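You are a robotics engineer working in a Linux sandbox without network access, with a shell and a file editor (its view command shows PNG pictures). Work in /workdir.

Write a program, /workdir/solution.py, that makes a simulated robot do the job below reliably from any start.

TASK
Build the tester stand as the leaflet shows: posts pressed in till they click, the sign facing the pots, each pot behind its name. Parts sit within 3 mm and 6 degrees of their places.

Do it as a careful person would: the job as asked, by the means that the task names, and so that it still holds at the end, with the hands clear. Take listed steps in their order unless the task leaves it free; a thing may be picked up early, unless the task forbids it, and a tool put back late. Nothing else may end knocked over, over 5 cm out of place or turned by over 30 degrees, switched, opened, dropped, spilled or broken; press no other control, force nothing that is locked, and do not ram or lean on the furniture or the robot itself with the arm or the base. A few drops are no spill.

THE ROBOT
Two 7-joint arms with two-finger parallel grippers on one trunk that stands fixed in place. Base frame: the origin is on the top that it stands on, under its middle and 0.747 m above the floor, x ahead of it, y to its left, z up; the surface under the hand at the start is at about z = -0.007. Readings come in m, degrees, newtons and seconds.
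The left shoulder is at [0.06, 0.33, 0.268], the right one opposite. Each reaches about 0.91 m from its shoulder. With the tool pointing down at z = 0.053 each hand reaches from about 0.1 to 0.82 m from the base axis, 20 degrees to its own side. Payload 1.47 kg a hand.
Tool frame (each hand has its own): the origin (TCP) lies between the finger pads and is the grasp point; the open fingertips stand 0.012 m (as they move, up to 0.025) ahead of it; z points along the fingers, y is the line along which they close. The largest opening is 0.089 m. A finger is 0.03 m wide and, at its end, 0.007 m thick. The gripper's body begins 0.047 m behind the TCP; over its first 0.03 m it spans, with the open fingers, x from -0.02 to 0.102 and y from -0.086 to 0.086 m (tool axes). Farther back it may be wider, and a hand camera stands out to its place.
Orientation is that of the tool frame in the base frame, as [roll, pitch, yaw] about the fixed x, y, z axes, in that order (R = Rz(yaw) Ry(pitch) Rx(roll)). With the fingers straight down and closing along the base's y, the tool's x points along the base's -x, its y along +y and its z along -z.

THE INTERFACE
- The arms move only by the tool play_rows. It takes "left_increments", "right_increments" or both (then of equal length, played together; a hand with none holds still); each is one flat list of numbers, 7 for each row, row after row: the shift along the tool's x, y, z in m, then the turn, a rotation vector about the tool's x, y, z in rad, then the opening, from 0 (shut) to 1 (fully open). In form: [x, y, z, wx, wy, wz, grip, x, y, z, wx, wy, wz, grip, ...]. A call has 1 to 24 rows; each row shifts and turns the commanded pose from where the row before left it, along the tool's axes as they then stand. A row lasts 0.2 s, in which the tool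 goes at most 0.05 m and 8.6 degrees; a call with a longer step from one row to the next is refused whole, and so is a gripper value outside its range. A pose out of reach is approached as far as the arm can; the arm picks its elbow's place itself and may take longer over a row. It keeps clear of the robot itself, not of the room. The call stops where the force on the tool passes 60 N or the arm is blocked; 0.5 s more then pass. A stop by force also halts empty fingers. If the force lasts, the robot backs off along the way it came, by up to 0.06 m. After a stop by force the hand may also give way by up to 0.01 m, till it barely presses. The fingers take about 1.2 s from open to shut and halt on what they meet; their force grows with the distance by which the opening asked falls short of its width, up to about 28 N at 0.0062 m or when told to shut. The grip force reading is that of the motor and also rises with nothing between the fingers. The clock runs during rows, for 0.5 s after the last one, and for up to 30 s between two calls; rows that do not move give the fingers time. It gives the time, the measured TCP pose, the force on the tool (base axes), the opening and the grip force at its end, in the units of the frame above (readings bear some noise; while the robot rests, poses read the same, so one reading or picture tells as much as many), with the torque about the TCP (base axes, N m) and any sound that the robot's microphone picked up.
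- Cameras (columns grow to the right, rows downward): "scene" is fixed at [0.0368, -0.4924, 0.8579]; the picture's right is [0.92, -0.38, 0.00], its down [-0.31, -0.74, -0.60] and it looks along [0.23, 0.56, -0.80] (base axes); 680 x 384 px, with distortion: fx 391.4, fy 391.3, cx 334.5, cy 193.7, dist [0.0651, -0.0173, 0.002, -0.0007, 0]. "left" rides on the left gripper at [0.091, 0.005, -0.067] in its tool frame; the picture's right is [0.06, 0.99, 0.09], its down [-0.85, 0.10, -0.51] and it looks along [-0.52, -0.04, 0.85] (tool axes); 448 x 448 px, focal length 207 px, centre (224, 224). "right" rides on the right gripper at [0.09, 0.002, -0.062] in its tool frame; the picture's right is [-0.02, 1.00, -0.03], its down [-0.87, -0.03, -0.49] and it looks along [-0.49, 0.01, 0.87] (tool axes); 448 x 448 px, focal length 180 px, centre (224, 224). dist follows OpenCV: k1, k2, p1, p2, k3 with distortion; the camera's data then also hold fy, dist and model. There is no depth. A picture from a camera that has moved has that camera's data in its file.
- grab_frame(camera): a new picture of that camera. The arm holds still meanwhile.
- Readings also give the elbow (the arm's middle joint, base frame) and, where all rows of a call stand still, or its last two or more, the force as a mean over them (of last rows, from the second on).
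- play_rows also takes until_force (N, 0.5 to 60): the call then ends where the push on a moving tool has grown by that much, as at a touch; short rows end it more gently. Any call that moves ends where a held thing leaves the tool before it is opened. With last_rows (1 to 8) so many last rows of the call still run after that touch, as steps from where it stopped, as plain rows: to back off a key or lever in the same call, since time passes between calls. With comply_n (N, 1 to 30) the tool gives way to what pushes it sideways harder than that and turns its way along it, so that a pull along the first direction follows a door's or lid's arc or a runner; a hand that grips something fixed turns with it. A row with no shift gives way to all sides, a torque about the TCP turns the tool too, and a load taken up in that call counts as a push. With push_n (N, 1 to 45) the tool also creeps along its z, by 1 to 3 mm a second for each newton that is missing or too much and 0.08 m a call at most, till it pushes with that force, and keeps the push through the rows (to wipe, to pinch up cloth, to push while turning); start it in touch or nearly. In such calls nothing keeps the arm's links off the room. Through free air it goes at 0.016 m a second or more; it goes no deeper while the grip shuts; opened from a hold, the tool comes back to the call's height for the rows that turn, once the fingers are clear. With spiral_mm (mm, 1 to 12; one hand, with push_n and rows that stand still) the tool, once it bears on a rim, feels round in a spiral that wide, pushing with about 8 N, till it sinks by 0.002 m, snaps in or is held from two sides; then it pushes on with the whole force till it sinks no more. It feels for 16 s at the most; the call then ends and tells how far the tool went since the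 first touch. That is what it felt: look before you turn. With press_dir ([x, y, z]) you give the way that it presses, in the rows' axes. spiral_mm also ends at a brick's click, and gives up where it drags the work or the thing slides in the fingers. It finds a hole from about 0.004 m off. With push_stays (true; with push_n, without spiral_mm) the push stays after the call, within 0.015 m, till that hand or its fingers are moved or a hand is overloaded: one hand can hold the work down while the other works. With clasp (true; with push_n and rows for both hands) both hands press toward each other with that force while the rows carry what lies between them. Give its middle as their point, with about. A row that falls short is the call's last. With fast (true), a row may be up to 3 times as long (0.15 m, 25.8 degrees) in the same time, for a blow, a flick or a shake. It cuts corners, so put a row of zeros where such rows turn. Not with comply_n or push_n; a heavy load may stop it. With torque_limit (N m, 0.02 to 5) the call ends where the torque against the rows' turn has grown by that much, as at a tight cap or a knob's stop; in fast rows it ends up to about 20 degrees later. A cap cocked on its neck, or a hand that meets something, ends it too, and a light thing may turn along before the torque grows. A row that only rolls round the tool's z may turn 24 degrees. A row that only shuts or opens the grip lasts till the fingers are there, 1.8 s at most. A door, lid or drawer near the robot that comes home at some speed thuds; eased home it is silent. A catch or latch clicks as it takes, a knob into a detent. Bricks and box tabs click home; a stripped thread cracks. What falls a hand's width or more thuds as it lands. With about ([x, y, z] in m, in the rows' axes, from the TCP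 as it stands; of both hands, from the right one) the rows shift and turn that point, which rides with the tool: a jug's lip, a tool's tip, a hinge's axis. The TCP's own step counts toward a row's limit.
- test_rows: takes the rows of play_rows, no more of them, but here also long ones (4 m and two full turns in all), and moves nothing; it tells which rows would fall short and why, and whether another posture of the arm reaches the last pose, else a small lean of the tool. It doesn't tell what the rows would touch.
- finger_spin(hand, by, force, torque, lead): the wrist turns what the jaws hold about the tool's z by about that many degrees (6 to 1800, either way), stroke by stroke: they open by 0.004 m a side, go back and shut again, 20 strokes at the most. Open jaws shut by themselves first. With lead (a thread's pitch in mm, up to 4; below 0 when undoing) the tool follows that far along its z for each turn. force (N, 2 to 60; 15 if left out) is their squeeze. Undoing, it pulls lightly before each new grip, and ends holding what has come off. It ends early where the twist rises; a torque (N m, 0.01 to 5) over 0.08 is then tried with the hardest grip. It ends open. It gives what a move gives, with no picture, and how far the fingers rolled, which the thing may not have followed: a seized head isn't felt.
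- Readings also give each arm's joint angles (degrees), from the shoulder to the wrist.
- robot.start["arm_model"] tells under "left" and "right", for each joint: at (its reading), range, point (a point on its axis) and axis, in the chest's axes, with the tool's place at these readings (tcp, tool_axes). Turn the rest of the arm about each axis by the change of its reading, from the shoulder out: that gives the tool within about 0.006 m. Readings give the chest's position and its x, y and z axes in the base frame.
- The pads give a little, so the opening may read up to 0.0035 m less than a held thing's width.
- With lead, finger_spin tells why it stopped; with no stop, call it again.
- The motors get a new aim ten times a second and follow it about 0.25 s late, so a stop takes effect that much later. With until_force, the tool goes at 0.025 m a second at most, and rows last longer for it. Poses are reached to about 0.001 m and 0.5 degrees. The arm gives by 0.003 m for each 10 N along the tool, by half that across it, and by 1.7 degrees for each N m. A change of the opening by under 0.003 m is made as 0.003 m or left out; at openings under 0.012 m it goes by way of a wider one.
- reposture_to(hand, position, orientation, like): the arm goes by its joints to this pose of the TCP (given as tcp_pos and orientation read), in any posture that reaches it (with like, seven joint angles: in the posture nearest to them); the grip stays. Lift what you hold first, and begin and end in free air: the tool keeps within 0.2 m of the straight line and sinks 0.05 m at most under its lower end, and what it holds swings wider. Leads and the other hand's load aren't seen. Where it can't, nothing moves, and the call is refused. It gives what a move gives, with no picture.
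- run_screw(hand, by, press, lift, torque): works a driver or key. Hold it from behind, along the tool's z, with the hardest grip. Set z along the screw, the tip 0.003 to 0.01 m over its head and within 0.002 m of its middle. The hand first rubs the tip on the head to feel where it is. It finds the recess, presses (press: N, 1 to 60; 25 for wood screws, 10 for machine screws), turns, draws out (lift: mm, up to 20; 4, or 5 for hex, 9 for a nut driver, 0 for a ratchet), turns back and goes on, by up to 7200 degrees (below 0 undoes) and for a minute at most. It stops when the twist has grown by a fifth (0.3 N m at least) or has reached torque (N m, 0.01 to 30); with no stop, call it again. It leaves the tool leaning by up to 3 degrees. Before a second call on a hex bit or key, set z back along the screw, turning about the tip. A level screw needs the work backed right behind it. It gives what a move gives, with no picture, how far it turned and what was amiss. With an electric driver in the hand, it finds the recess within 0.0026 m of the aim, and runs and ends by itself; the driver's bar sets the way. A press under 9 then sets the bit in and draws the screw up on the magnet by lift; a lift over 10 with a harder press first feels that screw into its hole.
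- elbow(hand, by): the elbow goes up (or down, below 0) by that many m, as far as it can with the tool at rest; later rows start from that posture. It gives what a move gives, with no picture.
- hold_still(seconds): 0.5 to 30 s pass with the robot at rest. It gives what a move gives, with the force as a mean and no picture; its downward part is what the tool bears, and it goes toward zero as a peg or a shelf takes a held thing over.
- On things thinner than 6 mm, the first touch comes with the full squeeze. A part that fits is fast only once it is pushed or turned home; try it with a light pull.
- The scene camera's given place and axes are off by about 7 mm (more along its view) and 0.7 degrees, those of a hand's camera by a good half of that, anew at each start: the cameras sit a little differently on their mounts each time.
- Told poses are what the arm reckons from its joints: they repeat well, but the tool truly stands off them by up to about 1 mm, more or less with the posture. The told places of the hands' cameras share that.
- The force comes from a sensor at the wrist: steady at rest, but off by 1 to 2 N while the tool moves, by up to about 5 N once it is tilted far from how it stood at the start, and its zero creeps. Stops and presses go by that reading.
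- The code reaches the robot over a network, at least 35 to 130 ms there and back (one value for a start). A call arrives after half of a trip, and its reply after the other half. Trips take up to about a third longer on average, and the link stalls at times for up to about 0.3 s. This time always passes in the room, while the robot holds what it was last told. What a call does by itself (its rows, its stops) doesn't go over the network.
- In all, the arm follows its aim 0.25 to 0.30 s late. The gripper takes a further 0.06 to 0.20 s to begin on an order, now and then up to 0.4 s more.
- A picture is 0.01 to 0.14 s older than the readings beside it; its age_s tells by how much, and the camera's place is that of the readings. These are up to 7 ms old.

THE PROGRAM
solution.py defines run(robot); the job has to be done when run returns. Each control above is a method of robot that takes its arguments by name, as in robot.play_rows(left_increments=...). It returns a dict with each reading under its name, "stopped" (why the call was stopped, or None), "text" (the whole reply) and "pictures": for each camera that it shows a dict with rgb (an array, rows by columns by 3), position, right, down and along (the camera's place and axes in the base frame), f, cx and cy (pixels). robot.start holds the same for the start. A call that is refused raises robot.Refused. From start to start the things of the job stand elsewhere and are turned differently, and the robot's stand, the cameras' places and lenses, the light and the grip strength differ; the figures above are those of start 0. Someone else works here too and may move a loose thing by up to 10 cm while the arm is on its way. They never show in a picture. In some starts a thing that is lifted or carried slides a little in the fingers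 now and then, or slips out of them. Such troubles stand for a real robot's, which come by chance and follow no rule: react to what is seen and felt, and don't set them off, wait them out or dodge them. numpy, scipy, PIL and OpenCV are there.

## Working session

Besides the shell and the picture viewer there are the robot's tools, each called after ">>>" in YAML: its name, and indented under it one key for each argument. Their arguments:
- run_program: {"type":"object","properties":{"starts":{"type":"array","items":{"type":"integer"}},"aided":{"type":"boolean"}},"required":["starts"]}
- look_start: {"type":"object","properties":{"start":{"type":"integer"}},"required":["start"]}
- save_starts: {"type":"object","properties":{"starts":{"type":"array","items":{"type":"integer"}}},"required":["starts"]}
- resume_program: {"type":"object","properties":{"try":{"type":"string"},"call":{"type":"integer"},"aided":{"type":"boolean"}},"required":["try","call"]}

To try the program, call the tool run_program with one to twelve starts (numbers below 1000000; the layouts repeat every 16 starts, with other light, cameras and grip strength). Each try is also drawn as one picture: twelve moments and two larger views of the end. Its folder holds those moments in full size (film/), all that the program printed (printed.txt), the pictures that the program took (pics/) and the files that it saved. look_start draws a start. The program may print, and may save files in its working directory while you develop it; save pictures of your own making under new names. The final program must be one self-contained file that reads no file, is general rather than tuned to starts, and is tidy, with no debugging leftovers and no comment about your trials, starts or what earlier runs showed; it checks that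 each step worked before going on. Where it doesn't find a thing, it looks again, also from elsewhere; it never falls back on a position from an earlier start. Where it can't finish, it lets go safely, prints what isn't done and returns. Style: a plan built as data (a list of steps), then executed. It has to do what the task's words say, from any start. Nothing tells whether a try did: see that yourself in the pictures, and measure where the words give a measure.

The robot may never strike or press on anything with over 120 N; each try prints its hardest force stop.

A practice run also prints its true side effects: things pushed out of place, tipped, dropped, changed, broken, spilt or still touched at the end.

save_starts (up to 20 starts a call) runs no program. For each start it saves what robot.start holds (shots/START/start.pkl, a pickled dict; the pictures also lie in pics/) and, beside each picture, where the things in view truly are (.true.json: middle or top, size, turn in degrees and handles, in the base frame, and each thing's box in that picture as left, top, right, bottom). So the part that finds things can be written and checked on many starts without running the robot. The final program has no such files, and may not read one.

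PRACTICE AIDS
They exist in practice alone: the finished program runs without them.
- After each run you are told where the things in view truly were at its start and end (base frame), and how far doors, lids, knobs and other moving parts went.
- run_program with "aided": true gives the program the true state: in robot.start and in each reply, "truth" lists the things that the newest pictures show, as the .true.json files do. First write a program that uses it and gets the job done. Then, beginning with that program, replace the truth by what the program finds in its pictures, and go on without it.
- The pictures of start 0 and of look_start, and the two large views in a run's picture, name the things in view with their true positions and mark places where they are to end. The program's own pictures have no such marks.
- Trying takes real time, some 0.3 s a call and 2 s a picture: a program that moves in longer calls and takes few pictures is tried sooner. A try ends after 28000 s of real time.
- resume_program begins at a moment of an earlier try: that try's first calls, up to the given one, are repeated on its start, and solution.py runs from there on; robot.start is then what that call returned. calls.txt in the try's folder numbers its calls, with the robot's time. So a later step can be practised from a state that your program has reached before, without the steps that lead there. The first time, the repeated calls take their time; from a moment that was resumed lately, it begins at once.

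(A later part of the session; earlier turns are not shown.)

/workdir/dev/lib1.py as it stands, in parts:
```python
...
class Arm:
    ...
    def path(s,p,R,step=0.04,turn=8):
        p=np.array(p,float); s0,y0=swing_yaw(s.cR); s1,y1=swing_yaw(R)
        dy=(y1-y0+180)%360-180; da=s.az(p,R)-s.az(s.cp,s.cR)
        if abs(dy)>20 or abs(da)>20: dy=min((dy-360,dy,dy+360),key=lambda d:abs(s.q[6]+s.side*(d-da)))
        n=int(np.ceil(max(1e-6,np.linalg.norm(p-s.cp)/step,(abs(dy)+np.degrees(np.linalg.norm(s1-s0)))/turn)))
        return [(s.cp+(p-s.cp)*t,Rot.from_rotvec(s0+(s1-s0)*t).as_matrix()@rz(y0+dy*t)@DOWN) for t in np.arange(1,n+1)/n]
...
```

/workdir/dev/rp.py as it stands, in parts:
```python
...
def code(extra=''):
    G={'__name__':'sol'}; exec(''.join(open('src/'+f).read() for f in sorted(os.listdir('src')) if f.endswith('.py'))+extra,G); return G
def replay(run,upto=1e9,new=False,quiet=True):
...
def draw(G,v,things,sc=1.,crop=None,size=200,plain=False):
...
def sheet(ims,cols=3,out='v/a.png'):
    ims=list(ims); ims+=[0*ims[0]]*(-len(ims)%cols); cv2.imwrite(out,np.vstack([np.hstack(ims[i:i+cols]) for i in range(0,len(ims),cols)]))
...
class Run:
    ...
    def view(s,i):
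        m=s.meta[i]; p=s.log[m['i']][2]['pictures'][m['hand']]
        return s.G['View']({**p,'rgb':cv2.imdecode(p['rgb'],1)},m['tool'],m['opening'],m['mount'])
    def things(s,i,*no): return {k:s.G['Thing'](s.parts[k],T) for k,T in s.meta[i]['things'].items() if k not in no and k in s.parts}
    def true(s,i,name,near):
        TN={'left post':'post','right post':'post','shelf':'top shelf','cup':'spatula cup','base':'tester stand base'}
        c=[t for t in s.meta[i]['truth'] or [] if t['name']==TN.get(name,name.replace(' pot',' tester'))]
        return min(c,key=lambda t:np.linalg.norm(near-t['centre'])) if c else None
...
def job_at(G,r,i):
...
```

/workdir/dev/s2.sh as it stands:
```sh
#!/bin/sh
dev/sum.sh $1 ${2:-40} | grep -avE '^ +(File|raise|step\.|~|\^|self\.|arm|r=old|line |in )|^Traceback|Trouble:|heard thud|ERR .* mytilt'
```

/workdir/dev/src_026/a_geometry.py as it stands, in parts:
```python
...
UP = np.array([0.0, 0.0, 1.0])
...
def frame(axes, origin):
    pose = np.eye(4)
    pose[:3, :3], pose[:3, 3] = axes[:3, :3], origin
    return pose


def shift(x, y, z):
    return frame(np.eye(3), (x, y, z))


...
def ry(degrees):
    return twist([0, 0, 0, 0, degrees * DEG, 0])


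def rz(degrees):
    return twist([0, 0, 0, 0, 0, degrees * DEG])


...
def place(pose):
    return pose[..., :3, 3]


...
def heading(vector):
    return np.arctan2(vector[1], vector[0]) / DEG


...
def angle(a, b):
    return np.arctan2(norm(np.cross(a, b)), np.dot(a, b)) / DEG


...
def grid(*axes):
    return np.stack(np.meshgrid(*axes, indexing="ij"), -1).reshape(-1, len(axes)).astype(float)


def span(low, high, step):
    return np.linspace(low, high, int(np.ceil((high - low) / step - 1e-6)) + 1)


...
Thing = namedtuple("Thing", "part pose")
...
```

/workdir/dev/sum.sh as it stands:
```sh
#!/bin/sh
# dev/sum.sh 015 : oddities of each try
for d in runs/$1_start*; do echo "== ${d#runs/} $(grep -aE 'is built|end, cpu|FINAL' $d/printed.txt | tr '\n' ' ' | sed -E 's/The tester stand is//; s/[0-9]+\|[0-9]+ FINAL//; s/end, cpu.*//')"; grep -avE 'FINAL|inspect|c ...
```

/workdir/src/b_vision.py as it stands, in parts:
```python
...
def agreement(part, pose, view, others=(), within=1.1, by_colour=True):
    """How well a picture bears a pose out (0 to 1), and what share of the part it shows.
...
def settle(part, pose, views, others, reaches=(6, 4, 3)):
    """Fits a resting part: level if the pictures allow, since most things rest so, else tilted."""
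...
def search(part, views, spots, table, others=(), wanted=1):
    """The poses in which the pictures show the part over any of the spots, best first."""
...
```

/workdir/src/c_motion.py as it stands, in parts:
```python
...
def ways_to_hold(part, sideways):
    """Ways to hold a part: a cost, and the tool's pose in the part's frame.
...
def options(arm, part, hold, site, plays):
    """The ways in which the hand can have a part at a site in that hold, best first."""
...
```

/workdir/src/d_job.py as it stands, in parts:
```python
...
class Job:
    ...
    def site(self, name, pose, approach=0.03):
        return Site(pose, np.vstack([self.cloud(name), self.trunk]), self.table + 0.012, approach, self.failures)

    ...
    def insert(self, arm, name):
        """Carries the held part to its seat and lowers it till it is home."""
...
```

>>> run_program:
  starts: [102,106,110,112,113,115,116,117]
  aided: true

```text
start 102: the program ran to its end; ended at 1118 s after 719 calls; force stops 0; side effects: none; picture: runs/028_start102/film.png
truly, at the start (base frame, m): top shelf middle [0.226, 0.347, 0.015], turned -91.0 degrees; sign middle [0.329, 0.344, 0.037], turned 89.0 degrees; spatula cup middle [0.228, -0.279, 0.019], turned 27.0 degrees; lemongrass tester middle [0.234, -0.159, 0.017], turned -157.0 degrees; turmeric tester middle [0.335, -0.279, 0.017], turned -73.0 degrees; vanilla tester middle [0.244, -0.219, 0.017], turned -23.0 degrees; post middle [0.328, -0.156, 0.037], turned -180.0 degrees; post middle [0.327, -0.217, 0.037], turned -90.0 degrees; tester stand leaflet middle [0.509, 0.046, 0.118], turned -97.0 degrees; tester pot tray middle [0.271, -0.217, 0.003], turned -90.0 degrees; tester stand base middle [0.247, 0.059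, 0.002], turned -91.0 degrees; ribbon reel middle [0.533, -0.345, 0.008], turned -129.0 degrees; card pack middle [0.6, -0.248, 0.009], turned -121.0 degrees; twine spool middle [0.65, -0.441, 0.037], turned -63.0 degrees; tester board tray middle [0.273, 0.346, 0.003], turned -91.0 degrees
truly, at the end (base frame, m): top shelf middle [0.29, 0.059, 0.063], turned -91.0 degrees; sign middle [0.291, 0.087, 0.094], turned -92.0 degrees; spatula cup middle [0.289, 0.01, 0.069], turned -99.0 degrees; lemongrass tester middle [0.224, 0.13, 0.018], turned -82.0 degrees; turmeric tester middle [0.222, 0.061, 0.018], turned 95.0 degrees; vanilla tester middle [0.221, -0.011, 0.018], turned 6.0 degrees; post middle [0.292, 0.148, 0.034], turned -156.0 degrees; post middle [0.288, -0.03, 0.034], turned -89.0 degrees
                                                                                                                                                                                                                                                                                                                                                                                                                                                                                                                                                                                                                                                                                                                                                                                                                                                                                                                                                                                                                                                                                                                                                                                                                                                                                                                                                                                                                                                                                                                                                                                                                                       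                                                                                                                                                                                                                                                                                                                                                                                                                                                                                                                                                                                                                                                                                                                                                                                                                                                                                                                                                           .

start 106: the program ran to its end; ended at 977 s after 676 calls; force stops 0; side effects: tester green on the floor; picture: runs/028_start106/film.png
truly, at the start (base frame, m): top shelf middle [0.157, 0.533, 0.014], turned -34.0 degrees; sign middle [0.29, 0.491, 0.039], turned 95.0 degrees; spatula cup middle [0.238, -0.008, 0.02], turned -18.0 degrees; lemongrass tester middle [0.253, -0.156, 0.017], turned 105.0 degrees; turmeric tester middle [0.233, -0.088, 0.017], turned -58.0 degrees; vanilla tester middle [0.368, -0.112, 0.017], turned -105.0 degrees; post middle [0.349, -0.018, 0.008], turned 105.0 degrees; post middle [0.352, -0.058, 0.039], turned -80.0 degrees; tester board tray middle [0.227, 0.485, 0.001], turned -85.0 degrees; tester stand leaflet middle [0.514, 0.25, 0.131], turned -85.0 degrees; tester pot tray middle [0.29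, -0.069, 0.002], turned -80.0 degrees; tester stand base middle [0.234, 0.198, 0.0], turned -85.0 degrees; mailer bundle middle [0.56, 0.629, 0.013], turned -83.0 degrees; card pack middle [0.629, -0.049, 0.007], turned -77.0 degrees; ribbon reel middle [0.593, -0.18, 0.004], turned -31.0 degrees
truly, at the end (base frame, m): top shelf middle [0.282, 0.203, 0.069], turned -85.0 degrees; sign middle [0.277, 0.235, 0.104], turned -85.0 degrees; spatula cup middle [0.287, 0.148, 0.076], turned -106.0 degrees; lemongrass tester middle [-0.276, 0.069, -0.726], turned -84.0 degrees; turmeric tester middle [0.233, -0.088, 0.017], turned -58.0 degrees; vanilla tester middle [0.368, -0.112, 0.017], turned -105.0 degrees; post middle [0.272, 0.303, 0.036], turned -37.0 degrees; tester board tray middle [0.227, 0.485, 0.001], turned -85.0 degrees
                                                                                                                                                                                                                                                                                                                                                                                                                                                                                                                                                                                                                                                                                                                                                                                                                                                                                                                                                                                                                                                                                                                                                                                                                                                                                                                                                                                                                                                                                                                                                                                                          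                                                                                                                                                                                                                                                                                                                                                                                                                                                                                                                                                                                                                                                                                                                                                                                                                                                                                                                                                                                        .

start 110: the program ran to its end; ended at 594 s after 385 calls; force stops 0; side effects: tester cup was dropped, not set down; picture: runs/028_start110/film.png
truly, at the start (base frame, m): top shelf middle [0.217, 0.299, 0.015], turned -86.0 degrees; sign middle [0.322, 0.306, 0.037], turned 94.0 degrees; spatula cup middle [0.381, -0.325, 0.019], turned -123.0 degrees; lemongrass tester middle [0.25, -0.332, 0.017], turned -161.0 degrees; turmeric tester middle [0.252, -0.26, 0.017], turned 133.0 degrees; vanilla tester middle [0.26, -0.204, 0.017], turned -50.0 degrees; post middle [0.362, -0.189, 0.037], turned -84.0 degrees; post middle [0.369, -0.251, 0.037], turned -84.0 degrees; tester stand leaflet middle [0.517, 0.019, 0.116], turned -90.0 degrees; tester stand base middle [0.266, 0.014, 0.001], turned -86.0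 degrees; tester pot tray middle [0.312, -0.257, 0.003], turned -84.0 degrees; ribbon reel middle [0.61, -0.376, 0.007], turned -101.0 degrees; tester board tray middle [0.264, 0.302, 0.002], turned -86.0 degrees; card pack middle [0.626, -0.238, 0.01], turned -54.0 degrees
truly, at the end (base frame, m): top shelf middle [0.309, 0.018, 0.064], turned -86.0 degrees; sign middle [0.307, 0.046, 0.095], turned -86.0 degrees; spatula cup middle [0.393, -0.059, 0.013], turned 70.0 degrees; lemongrass tester middle [0.25, -0.332, 0.017], turned -161.0 degrees; turmeric tester middle [0.251, -0.26, 0.017], turned 132.0 degrees; vanilla tester middle [0.26, -0.204, 0.017], turned -50.0 degrees; post middle [0.303, 0.109, 0.034], turned -25.0 degrees; post middle [0.317, -0.073, 0.034], turned -19.0 degrees
                                                                                                                                                                                                                                                                                                                                                                                                                                                                                                                                                                                                                                                                                                                                                                                                                                                                                                                                                                                                                                                                                                                                                                                                                                                                                                                                                                                                                                                                                                                                                                                                                                                   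                                                                                                                                                                                                                                                                                                                                                                                                                                                                                                                                                                                                                                                                                                                                                                                                                                                                                                                                               .

start 112: the program ran to its end; ended at 964 s after 629 calls; force stops 0; side effects: none; picture: runs/028_start112/film.png
truly, at the start (base frame, m): top shelf middle [0.23, 0.391, 0.014], turned -102.0 degrees; sign middle [0.315, 0.327, 0.036], turned 95.0 degrees; spatula cup middle [0.274, -0.172, 0.019], turned 69.0 degrees; lemongrass tester middle [0.366, -0.281, 0.016], turned 27.0 degrees; turmeric tester middle [0.285, -0.299, 0.016], turned -152.0 degrees; vanilla tester middle [0.255, -0.235, 0.016], turned 177.0 degrees; post middle [0.36, -0.171, 0.036], turned -82.0 degrees; post middle [0.344, -0.223, 0.031], turned 10.0 degrees; tester stand leaflet middle [0.531, 0.034, 0.127], turned -81.0 degrees; twine spool middle [0.659, -0.453, 0.039], turned -118.0 degrees; ribbon reel middle [0.665, -0.345, 0.008], turned -74.0 degrees;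 card pack middle [0.655, -0.231, 0.008], turned -90.0 degrees; tester stand base middle [0.248, 0.017, 0.001], turned -83.0 degrees; tester pot tray middle [0.313, -0.239, 0.003], turned -82.0 degrees; tester board tray middle [0.259, 0.322, 0.002], turned -85.0 degrees
truly, at the end (base frame, m): top shelf middle [0.29, 0.023, 0.063], turned -83.0 degrees; post middle [0.28, 0.112, 0.033], turned -49.0 degrees
                                                                                                                                                                                                                                                                                                                                                                                                                                                                                                                                                                                                                                                                                                                                                                                                                                                                                                                                                                                                                                                                                                                                                                                                                                                                                                                                                                                                                                                                                                                                                                                                                                                                                                                                                                                                                                                                                                                                                                                                                                                         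                                                                                                                                                                                                                                                                                                                                                                                                                                                                                                                                         .

start 113: the program ran to its end; ended at 986 s after 695 calls; force stops 0; side effects: none; picture: runs/028_start113/film.png
truly, at the start (base frame, m): top shelf middle [0.145, 0.48, 0.013], turned -169.0 degrees; sign middle [0.307, 0.431, 0.037], turned 97.0 degrees; spatula cup middle [0.362, -0.192, 0.019], turned 146.0 degrees; lemongrass tester middle [0.3, -0.188, 0.016], turned 59.0 degrees; turmeric tester middle [0.279, -0.058, 0.016], turned -64.0 degrees; vanilla tester middle [0.282, -0.133, 0.016], turned -33.0 degrees; post middle [0.343, -0.053, 0.007], turned -117.0 degrees; post middle [0.378, -0.115, 0.037], turned -84.0 degrees; tester stand leaflet middle [0.506, 0.186, 0.126], turned -85.0 degrees; tester pot tray middle [0.318, -0.121, 0.002], turned -84.0 degrees; tester board tray middle [0.247, 0.425, 0.001], turned -83.0 degrees; card pack middle [0.664, -0.138, 0.007], turned -97.0 degrees; ribbon reel middle [0.625, -0.245, 0.005], turned -95.0 degrees; tester stand base middle [0.26, 0.137, 0.0], turned -83.0 degrees; mailer bundle middle [0.577, 0.576, 0.013], turned 99.0 degrees; twine spool middle [0.73, -0.328, 0.031], turned -74.0 degrees
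truly, at the end (base frame, m): top shelf middle [0.306, 0.143, 0.066], turned -83.0 degrees; sign middle [0.303, 0.173, 0.099], turned -83.0 degrees; spatula cup middle [0.312, 0.091, 0.072], turned 61.0 degrees; lemongrass tester middle [0.226, 0.21, 0.017], turned 166.0 degrees; turmeric tester middle [0.234, 0.134, 0.017], turned 98.0 degrees; vanilla tester middle [0.244, 0.06, 0.017], turned 164.0 degrees; post middle [0.317, 0.047, 0.034], turned 75.0 degrees; post middle [0.295, 0.237, 0.034], turned -74.0 degrees; tester board tray middle [0.248, 0.424, 0.001], turned -83.0 degrees
                                                                                                                                                                                                                                                                                                                                                                                                                                                                                                                                                                                                                                                                                                                                                                                                                                                                                                                                                                                                                                                                                                                                                                                                                                                                                                                                                                                                                                                                                                                                                                                                                                                                                                                                                                                                                                                                       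                                                                                                                                                                                                                                                                                                                                                                                                                                                                                                                                                                                                                                                                                                                           .

start 115: the program ran to its end; ended at 1542 s after 856 calls; force stops 0; side effects: none; picture: runs/028_start115/film.png
truly, at the start (base frame, m): top shelf middle [0.184, 0.444, 0.01], turned 178.0 degrees; sign middle [0.357, 0.415, 0.04], turned 92.0 degrees; spatula cup middle [0.345, -0.281, 0.021], turned 53.0 degrees; lemongrass tester middle [0.244, -0.178, 0.018], turned 13.0 degrees; turmeric tester middle [0.235, -0.276, 0.018], turned -30.0 degrees; vanilla tester middle [0.248, -0.104, 0.018], turned -105.0 degrees; post middle [0.354, -0.12, 0.04], turned -88.0 degrees; post middle [0.326, -0.201, 0.009], turned -158.0 degrees; tester stand leaflet middle [0.542, 0.119, 0.13], turned -89.0 degrees; tester stand base middle [0.262, 0.087, 0.001], turned -88.0 degrees; tester pot tray middle [0.294, -0.191, 0.003], turned -88.0 degrees; ribbon reel middle [0.585, -0.302, 0.006], turned -82.0 degrees; card pack middle [0.625, -0.172, 0.007], turned -83.0 degrees; twine spool middle [0.68, -0.404, 0.037], turned -123.0 degrees
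truly, at the end (base frame, m): top shelf middle [0.31, 0.088, 0.07], turned -89.0 degrees; sign middle [0.309, 0.119, 0.104], turned -89.0 degrees; spatula cup middle [0.329, -0.003, 0.1], turned -50.0 degrees; vanilla tester middle [0.247, -0.105, 0.018], turned -105.0 degrees; post middle [0.307, 0.188, 0.037], turned -115.0 degrees; post middle [0.312, -0.012, 0.037], turned -61.0 degrees; tester board tray middle [0.294, 0.413, 0.002], turned -88.0 degrees
                                                                                                                                                                                                                                                                                                                                                                                                                                                                                                                                                                                                                                                                                                                                                                                                                                                                                                                                                                                                                                                                                                                                                                                                                                                                                                                                                                                                                                                                                                                                                                                                                                                                                                                                                                                                                                                                                                                                                                                                           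                                                                                                                                                                                                                                                                                                                                                                                                                                                                                                                                                                                       .

start 116: the program ran to its end; ended at 1064 s after 629 calls; force stops 0; side effects: none; picture: runs/028_start116/film.png
truly, at the start (base frame, m): top shelf middle [0.184, 0.501, 0.013], turned -163.0 degrees; sign middle [0.336, 0.459, 0.041], turned 90.0 degrees; spatula cup middle [0.31, -0.2, 0.021], turned 38.0 degrees; lemongrass tester middle [0.226, -0.128, 0.018], turned -162.0 degrees; turmeric tester middle [0.223, -0.069, 0.018], turned -102.0 degrees; vanilla tester middle [0.208, -0.22, 0.018], turned 159.0 degrees; post middle [0.33, -0.066, 0.041], turned -93.0 degrees; post middle [0.326, -0.135, 0.041], turned -93.0 degrees; mailer bundle middle [0.589, 0.541, 0.012], turned -109.0 degrees; tester pot tray middle [0.262, -0.132, 0.003], turned -93.0 degrees; tester stand leaflet middle [0.523, 0.158, 0.12], turned -89.0 degrees; tester board tray middle [0.272, 0.46, 0.002], turned -90.0 degrees; card pack middle [0.588, -0.146, 0.009], turned -63.0 degrees; ribbon reel middle [0.56, -0.277, 0.006], turned -120.0 degrees; face cloth middle [0.583, -0.114, 0.652], its own corners [[0.477, -0.13, 0.636], [0.578, -0.182, 0.636], [0.704, -0.108, 0.685], [0.551, -0.008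, 0.637]], 35% lying open; tester stand base middle [0.242, 0.142, 0.001], turned -91.0 degrees
truly, at the end (base frame, m): top shelf middle [0.291, 0.141, 0.071], turned -91.0 degrees; sign middle [0.292, 0.173, 0.106], turned -90.0 degrees; spatula cup middle [0.287, 0.046, 0.101], turned -162.0 degrees; lemongrass tester middle [0.226, -0.128, 0.018], turned -162.0 degrees; turmeric tester middle [0.223, -0.069, 0.018], turned -102.0 degrees; post middle [0.29, 0.04, 0.038], turned -65.0 degrees; tester board tray middle [0.272, 0.46, 0.002], turned -90.0 degrees
                                                                                                                                                                                                                                                                                                                                                                                                                                                                                                                                                                                                                                                                                                                                                                                                                                                                                                                                                                                                                                                                                                                                                                                                                                                                                                                                                                                                                                                                                                                                                                                                                                                                                                                                                                                                                                                                                            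                                                                                                                                                                                                                                                                                                                                                                                                                                                                                                                                                                                                                                                                                                      .

start 117: the program ran to its end; ended at 723 s after 520 calls; force stops 0; side effects: none; picture: runs/028_start117/film.png
truly, at the start (base frame, m): top shelf middle [0.199, 0.371, 0.018], turned -93.0 degrees; sign middle [0.305, 0.366, 0.04], turned 87.0 degrees; spatula cup middle [0.158, -0.23, 0.023], turned 149.0 degrees; lemongrass tester middle [0.17, -0.109, 0.02], turned 128.0 degrees; turmeric tester middle [0.183, -0.178, 0.02], turned -149.0 degrees; vanilla tester middle [0.275, -0.237, 0.02], turned -175.0 degrees; post middle [0.281, -0.129, 0.036], turned -157.0 degrees; post middle [0.274, -0.167, 0.04], turned -21.0 degrees; tester stand leaflet middle [0.49, 0.09, 0.124], turned -86.0 degrees; ribbon reel middle [0.512, -0.343, 0.01], turned -92.0 degrees; twine spool middle [0.554, -0.447, 0.042], turned -112.0 degrees; card pack middle [0.547, -0.204, 0.012], turned -130.0 degrees; tester stand base middle [0.213, 0.083, 0.005], turned -93.0 degrees; tester board tray middle [0.247, 0.369, 0.005], turned -93.0 degrees; tester pot tray middle [0.216, -0.165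, 0.006], turned -92.0 degrees; face cloth middle [0.544, -0.186, 0.657], its own corners [[0.438, -0.198, 0.64], [0.537, -0.253, 0.641], [0.665, -0.184, 0.689], [0.516, -0.078, 0.642]], 35% lying open
truly, at the end (base frame, m): top shelf middle [0.256, 0.08, 0.067], turned -93.0 degrees; sign middle [0.258, 0.109, 0.099], turned -93.0 degrees; spatula cup middle [0.254, 0.03, 0.074], turned 34.0 degrees; lemongrass tester middle [0.19, 0.156, 0.021], turned -153.0 degrees; turmeric tester middle [0.187, 0.084, 0.021], turned -26.0 degrees; vanilla tester middle [0.184, 0.012, 0.021], turned -7.0 degrees; post middle [0.261, 0.171, 0.038], turned -168.0 degrees; post middle [0.252, -0.011, 0.038], turned 17.0 degrees
                                                                                                                                                                                                                                                                                                                                                                                                                                                                                                                                                                                                                                                                                                                                                                                                                                                                                                                                                                                                                                                                                                                                                                                                                                                                                                                                                                                                                                                                                                                                                                                                                                                                                                                                 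                                                                                                                                                                                                                                                                                                                                                                                                                                                                                                                                                                                                                                                                                                                                                                                                                                                                 .
```

```bash
cd /workdir && dev/s2.sh 028
```

```text
== 028_start102  built.  worst 1.5 [] 2 718|1118 
304|422 CHAOS drop cup [275.8 -105.3 152.0] yaw 129 tilt 12
the cup slipped out; looking again
323|455  choose right [216.9 -88.9 34.8] yaw -38 tilt 19 cost 3.0 open 42 STOPOVER [287.5 -253.2 18.3] yaw 0.0 tilt 90.0
349|510  choose right [291.2 -251.9 35.4] yaw -179 tilt 10 cost 1.0 open 52 STOPOVER [257.5 -268.1 18.3] yaw 0.0 tilt 90.0
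379|581  choose left [277.8 -270.1 39.9] yaw 179 tilt 33 cost 4.0 open 42 STOPOVER [287.5 -253.2 19.3] yaw 0.0 tilt 0.0
the cup seems to have moved; looking again
418|650  choose left [277.5 -269.7 35.7] yaw 180 tilt 32 cost 4.2 open 42 STOPOVER [287.5 -253.2 19.3] yaw 0.0 tilt 0.0
597|897 CHAOS drop vanilla pot [196.2 -115.9 136.1] yaw -81 tilt 5
the vanilla pot slipped out; looking again
618|935  choose right [208.8 -80.7 25.2] yaw -94 tilt 10 cost 1.5 open 56 STOPOVER [242.5 -164.1 18.8] yaw 0.0 tilt 90.0
682|1063 REFUSED reposture_to 
Broke off: the left arm fell short.
a,**k)
<run_path>.FellShort: the left arm fell short
== 028_start106 672|977 
130|180  choose right [378.7 -11.3 29.7] yaw 11 tilt 0 cost 1.6 open 39 STOPOVER [283.1 143.4 20.8] yaw 0.0 tilt 90.0
143|213 CHAOS drop right post [328.9 51.7 76.8] yaw -65 tilt 0
the right post slipped out
415|578 CHAOS drop lemongrass pot [267.9 209.6 232.3] yaw 76 tilt 24
the lemongrass pot slipped out; looking again
441|617   LOST sign v97
465|659 REFUSED reposture_to 
the right arm fell short; looking from there
467|661 REFUSED reposture_to 
the right arm fell short; looking from there
471|668   LOST base v106
Broke off: the lemongrass pot was not found.
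589|847 REFUSED reposture_to 
the right arm fell short; looking from there
591|849 REFUSED reposture_to 
the right arm fell short; looking from there
595|855   LOST base v145
Broke off: the lemongrass pot was not found.
== 028_start110  worst 416.8 ['cup [33.8 77.0 -56.4] yaw 70.0 tilt 80', 'lemongrass pot [416.5 -17.6 -0.3] yaw -161.0 tilt 0', 'turmeric pot [273.1 -11.1 -0.3] yaw 132.0 tilt 0', 'vanilla pot [146.2 2.1 -0.3] yaw -50.0 tilt 0'] 2 385|594 
92|129 CHAOS drop left post [304.2 107.1 101.7] yaw -116 tilt 0
the left post slipped out; looking again
338|494 CHAOS drop cup [333.1 -68.6 151.9] yaw 95 tilt 8
the cup slipped out; looking again
Broke off: no way was found to grip the cup.
Broke off: no way was found to grip the cup.
== 028_start112  worst 320.2 ['lemongrass pot [64.9 -99.7 -4.0] yaw 99.0 tilt 89', 'turmeric pot [319.3 24.9 -1.0] yaw -152.0 tilt 0', 'vanilla pot [181.6 2.6 -1.0] yaw 177.0 tilt 0'] 2 625|964 
332|471 CHAOS drop lemongrass pot [181.3 0.6 124.5] yaw -54 tilt 8
the lemongrass pot slipped out; looking again
404|590 REFUSED reposture_to 
407|594 REFUSED reposture_to 
the right arm fell short; looking from there
Broke off: the lemongrass pot was not found.
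549|832 REFUSED reposture_to 
552|837 REFUSED reposture_to 
the right arm fell short; looking from there
Broke off: the lemongrass pot was not found.
== 028_start113  built.  worst 1.5 ['shelf [-0.6 0.2 0.7] yaw -83.0 tilt 180'] 2 695|986 
the shelf slipped out; looking again
the shelf slipped out; looking again
260|364   LOST sign v62
the sign slipped out; looking again
426|585 CHAOS drop cup [292.2 54.9 158.7] yaw 96 tilt 8
the cup slipped out; looking again
448|616  choose right [236.0 143.4 45.0] yaw 40 tilt 21 cost 2.0 open 55 STOPOVER [377.8 -178.6 17.3] yaw 0.0 tilt 90.0
the cup slipped out
622|877 CHAOS drop vanilla pot [221.0 59.2 88.6] yaw 7 tilt 8
the vanilla pot slipped out; looking again
== 028_start115  worst 362.4 ['cup [36.8 17.5 23.7] yaw -50.0 tilt 0', 'lemongrass pot [343.5 4.3 -0.9] yaw 13.0 tilt 0', 'turmeric pot [362.3 -6.9 -0.9] yaw -30.0 tilt 0', 'vanilla pot [112.7 9.0 -0.9] yaw -105.0 tilt 0'] 2 852|1542 
the left post slipped out; looking again
the fingers didn't get down beside the left post; looking again
189|291   LOST right post v46
202|337 CHAOS drop right post [308.9 -135.4 122.2] yaw -119 tilt 33
the right post slipped out; looking again
the fingers didn't get down beside the right post; looking again
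the fingers didn't get down beside the right post; looking again
277|478  choose right [289.7 -149.8 30.3] yaw 72 tilt 14 cost 4.7 open 39 STOPOVER [305.6 88.9 21.8] yaw 0.0 tilt 90.0
470|775 CHAOS drop cup [329.5 -3.9 171.5] yaw 101 tilt 16
the cup slipped out; looking again
503|832   LOST shelf v115
547|920 REFUSED reposture_to 
the right arm fell short; looking from there
549|923 REFUSED reposture_to 
Broke off: the cup was not found.
758|1343 REFUSED reposture_to 
the right arm fell short; looking from there
761|1347 REFUSED reposture_to 
the right arm fell short; looking from there
Broke off: the cup was not found.
== 028_start116  worst 350.4 ['cup [40.1 -3.1 23.8] yaw -162.0 tilt 0', 'lemongrass pot [350.1 14.3 -1.1] yaw -162.0 tilt 0', 'turmeric pot [211.2 10.7 -1.1] yaw -102.0 tilt 0', 'vanilla pot [282.4 -2.8 -1.1] yaw 159.0 tilt 0'] 2 625|1064 
321|440 CHAOS drop cup [290.1 45.0 171.1] yaw -91 tilt 8
the cup slipped out; looking again
384|560 REFUSED reposture_to 
the right arm fell short; looking from there
387|563 REFUSED reposture_to 
the right arm fell short; looking from there
Broke off: the cup was not found.
536|870 REFUSED reposture_to 
the right arm fell short; looking from there
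539|874 REFUSED reposture_to 
the right arm fell short; looking from there
Broke off: the cup was not found.
== 028_start117  built.  worst 1.1 [] 2 520|723 
168|238 CHAOS drop right post [251.6 -10.1 82.5] yaw -122 tilt 0
dropped; looking again
395|553 CHAOS drop lemongrass pot [190.5 155.4 74.7] yaw -3 tilt 8
dropped; looking again
```

```bash
cd /workdir && export OPENBLAS_NUM_THREADS=1; cat > dev/y5.py <<'E'
import sys,time; sys.path.insert(0,'dev')
from rp import *
G=code(); globals().update({k:v for k,v in G.items() if k not in('run','__name__')})
r=Run(G,'028_112'); M=r.meta; n='lemongrass pot'
i0=max(i for i,m in enumerate(M) if m['load'] is not None)+1; t=r.true(len(M)-1,n,np.zeros(3)); print(i0,t['centre'],t['yaw'],t['tilt'],[ (r.true(i,n,np.zeros(3)) or {}).get('centre') for i in range(i0,i0+9,2)])
ims=[]; c=np.array(t['centre'])
for i in (i0,i0+3):
    vs=[r.view(k) for k in range(i,i+3)]; th=r.things(i,n); part=r.parts[n]
    F=search(part,vs,c[:2]+grid(*[span(-.05,.05,3e-3)]*2),r.table,list(th.values())); print([(place(f.pose)*1e3,f.pose[:3,2].round(2).tolist(),round(f.score,2)) for f in F])
    b=max((settle(part,shift(*c)@rz(a)@ry(90),vs,list(th.values())) for a in range(0,360,15)),key=lambda f:f.score); print('best',b.score,place(b.pose)*1e3,heading(b.pose[:3,2]),[np.round([agreement(part,b.pose,v,th.values(),by_colour=k) for k in (1,0)],2).tolist() for v in vs])
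    if i==i0: ims+=[draw(G,v,[Thing(part,b.pose)],3,c,150) for v in vs]
r=Run(G,'028_110'); i=len(r.meta)-1; j=job_at(G,r,i); part,T=j.things['cup']; print(place(T)*1e3,T[:3,2].round(2).tolist(),r.true(i,'cup',place(T))['centre'])
ims+=[draw(G,r.view(k),j.things,1.2,place(T),150) for k in (i-2,i-1)]
src=j.site('cup',frame(rz(heading(T[:3,2]))@ry(angle(T[:3,2],UP)),place(T)),.06)
for h,a in j.arms.items():
    os_=[(c+o.cost,angle(hold[:3,2],-UP)) for c,hold in ways_to_hold(part,True) for o in options(a,part,hold,src,(8e-3,5e-3,3e-3))]; print(h,len(os_),np.round(sorted(os_)[:6],1).tolist())
for run in ('028_113','028_117'):
    r=Run(G,run); i=max(i for i,m in enumerate(r.meta) if m['name']=='shelf'); T=r.things(i+1)['shelf'].pose
    ims+=[draw(G,r.view(k),[],1.1,place(T),150) for k in ((i-2,i-1,i) if run[-1]=='3' else (i-1,i))]
sheet(ims,5)
E
python3 dev/y5.py
```

```text
82 [0.123, 0.009, 0.013] 99.0 89 [[0.123, 0.009, 0.013], [0.123, 0.009, 0.013], [0.123, 0.009, 0.013], [0.123, 0.009, 0.013], [0.123, 0.009, 0.013]]
[(array([121.6,   8.7,  11.5]), [-0.99, -0.12, -0.0], 0.58)]
best 0.5804349574850592 [121.6   8.7  11.4] -173.06629946941456 [[[0.58, 1.0], [0.58, 1.0]], [[0.38, 1.0], [0.7, 1.0]], [[0.78, 1.0], [0.79, 1.0]]]
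[]
best 0.391511123695653 [121.3   8.9  10. ] -176.99469610158664 [[[0.6, 1.0], [0.78, 1.0]], [[0.55, 1.0], [0.55, 1.0]], [[0.03, 1.0], [0.29, 1.0]]]
[392.8 -59.   12.4] [0.74, -0.65, 0.17] [0.393, -0.059, 0.013]
left 0 []
right 0 []
```

View /workdir/v/a.png

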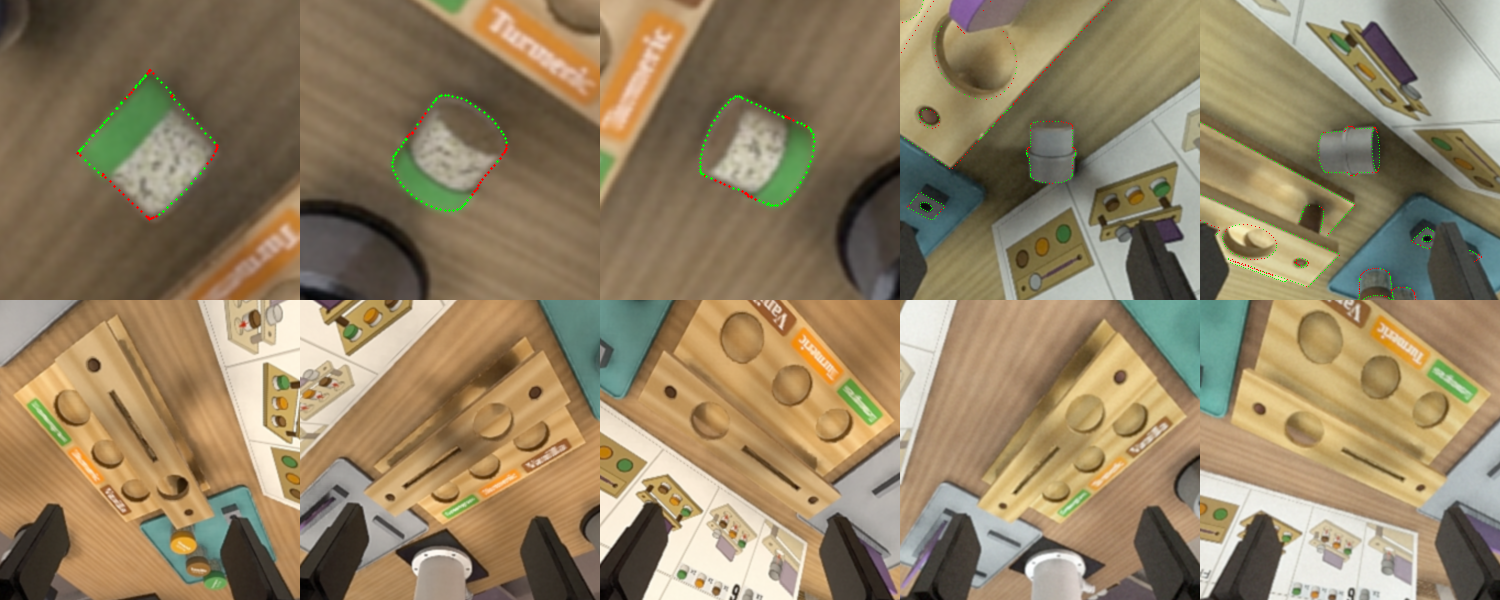

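```bash
cd /workdir && wc -l src/* && cat mk.sh && cat dev/ed.py && cat dev/s2.sh
```

```text
  404 src/a_geometry.py
  438 src/b_vision.py
  465 src/c_motion.py
  685 src/d_job.py
 1992 total
#!/bin/sh
# mk.sh [final | chaos "[['sign'],['cup','left post']]"]  (one of each inner list is dropped on purpose, dev only)
cd /workdir; cat src/a_geometry.py src/b_vision.py src/c_motion.py src/d_job.py > solution.py
[ "$1" = final ] || cat dev/hook.py >> solution.py
[ "$1" = chaos ] && echo "_CHAOS=$2" >> solution.py
python3 -c "exec(open('solution.py').read())" && wc -l solution.py
def edit(name,*pairs):
    p='/workdir/'+({'a':'src/a_geometry.py','b':'src/b_vision.py','c':'src/c_motion.py','d':'src/d_job.py','h':'dev/hook.py'}[name]); s=open(p).read()
    for a,b in zip(pairs[::2],pairs[1::2]):
        if isinstance(a,tuple):
            assert s.count(a[0])==1,(s.count(a[0]),a[0]); i=s.index(a[0]); j=s.index(a[1],i+1) if a[1] else len(s); s=s[:i]+b+s[j:]
        else:
            assert s.count(a)==1,(s.count(a),a); s=s.replace(a,b)
    open(p,'w').write(s)
#!/bin/sh
dev/sum.sh $1 ${2:-40} | grep -avE '^ +(File|raise|step\.|~|\^|self\.|arm|r=old|line |in )|^Traceback|Trouble:|heard thud|ERR .* mytilt'
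```

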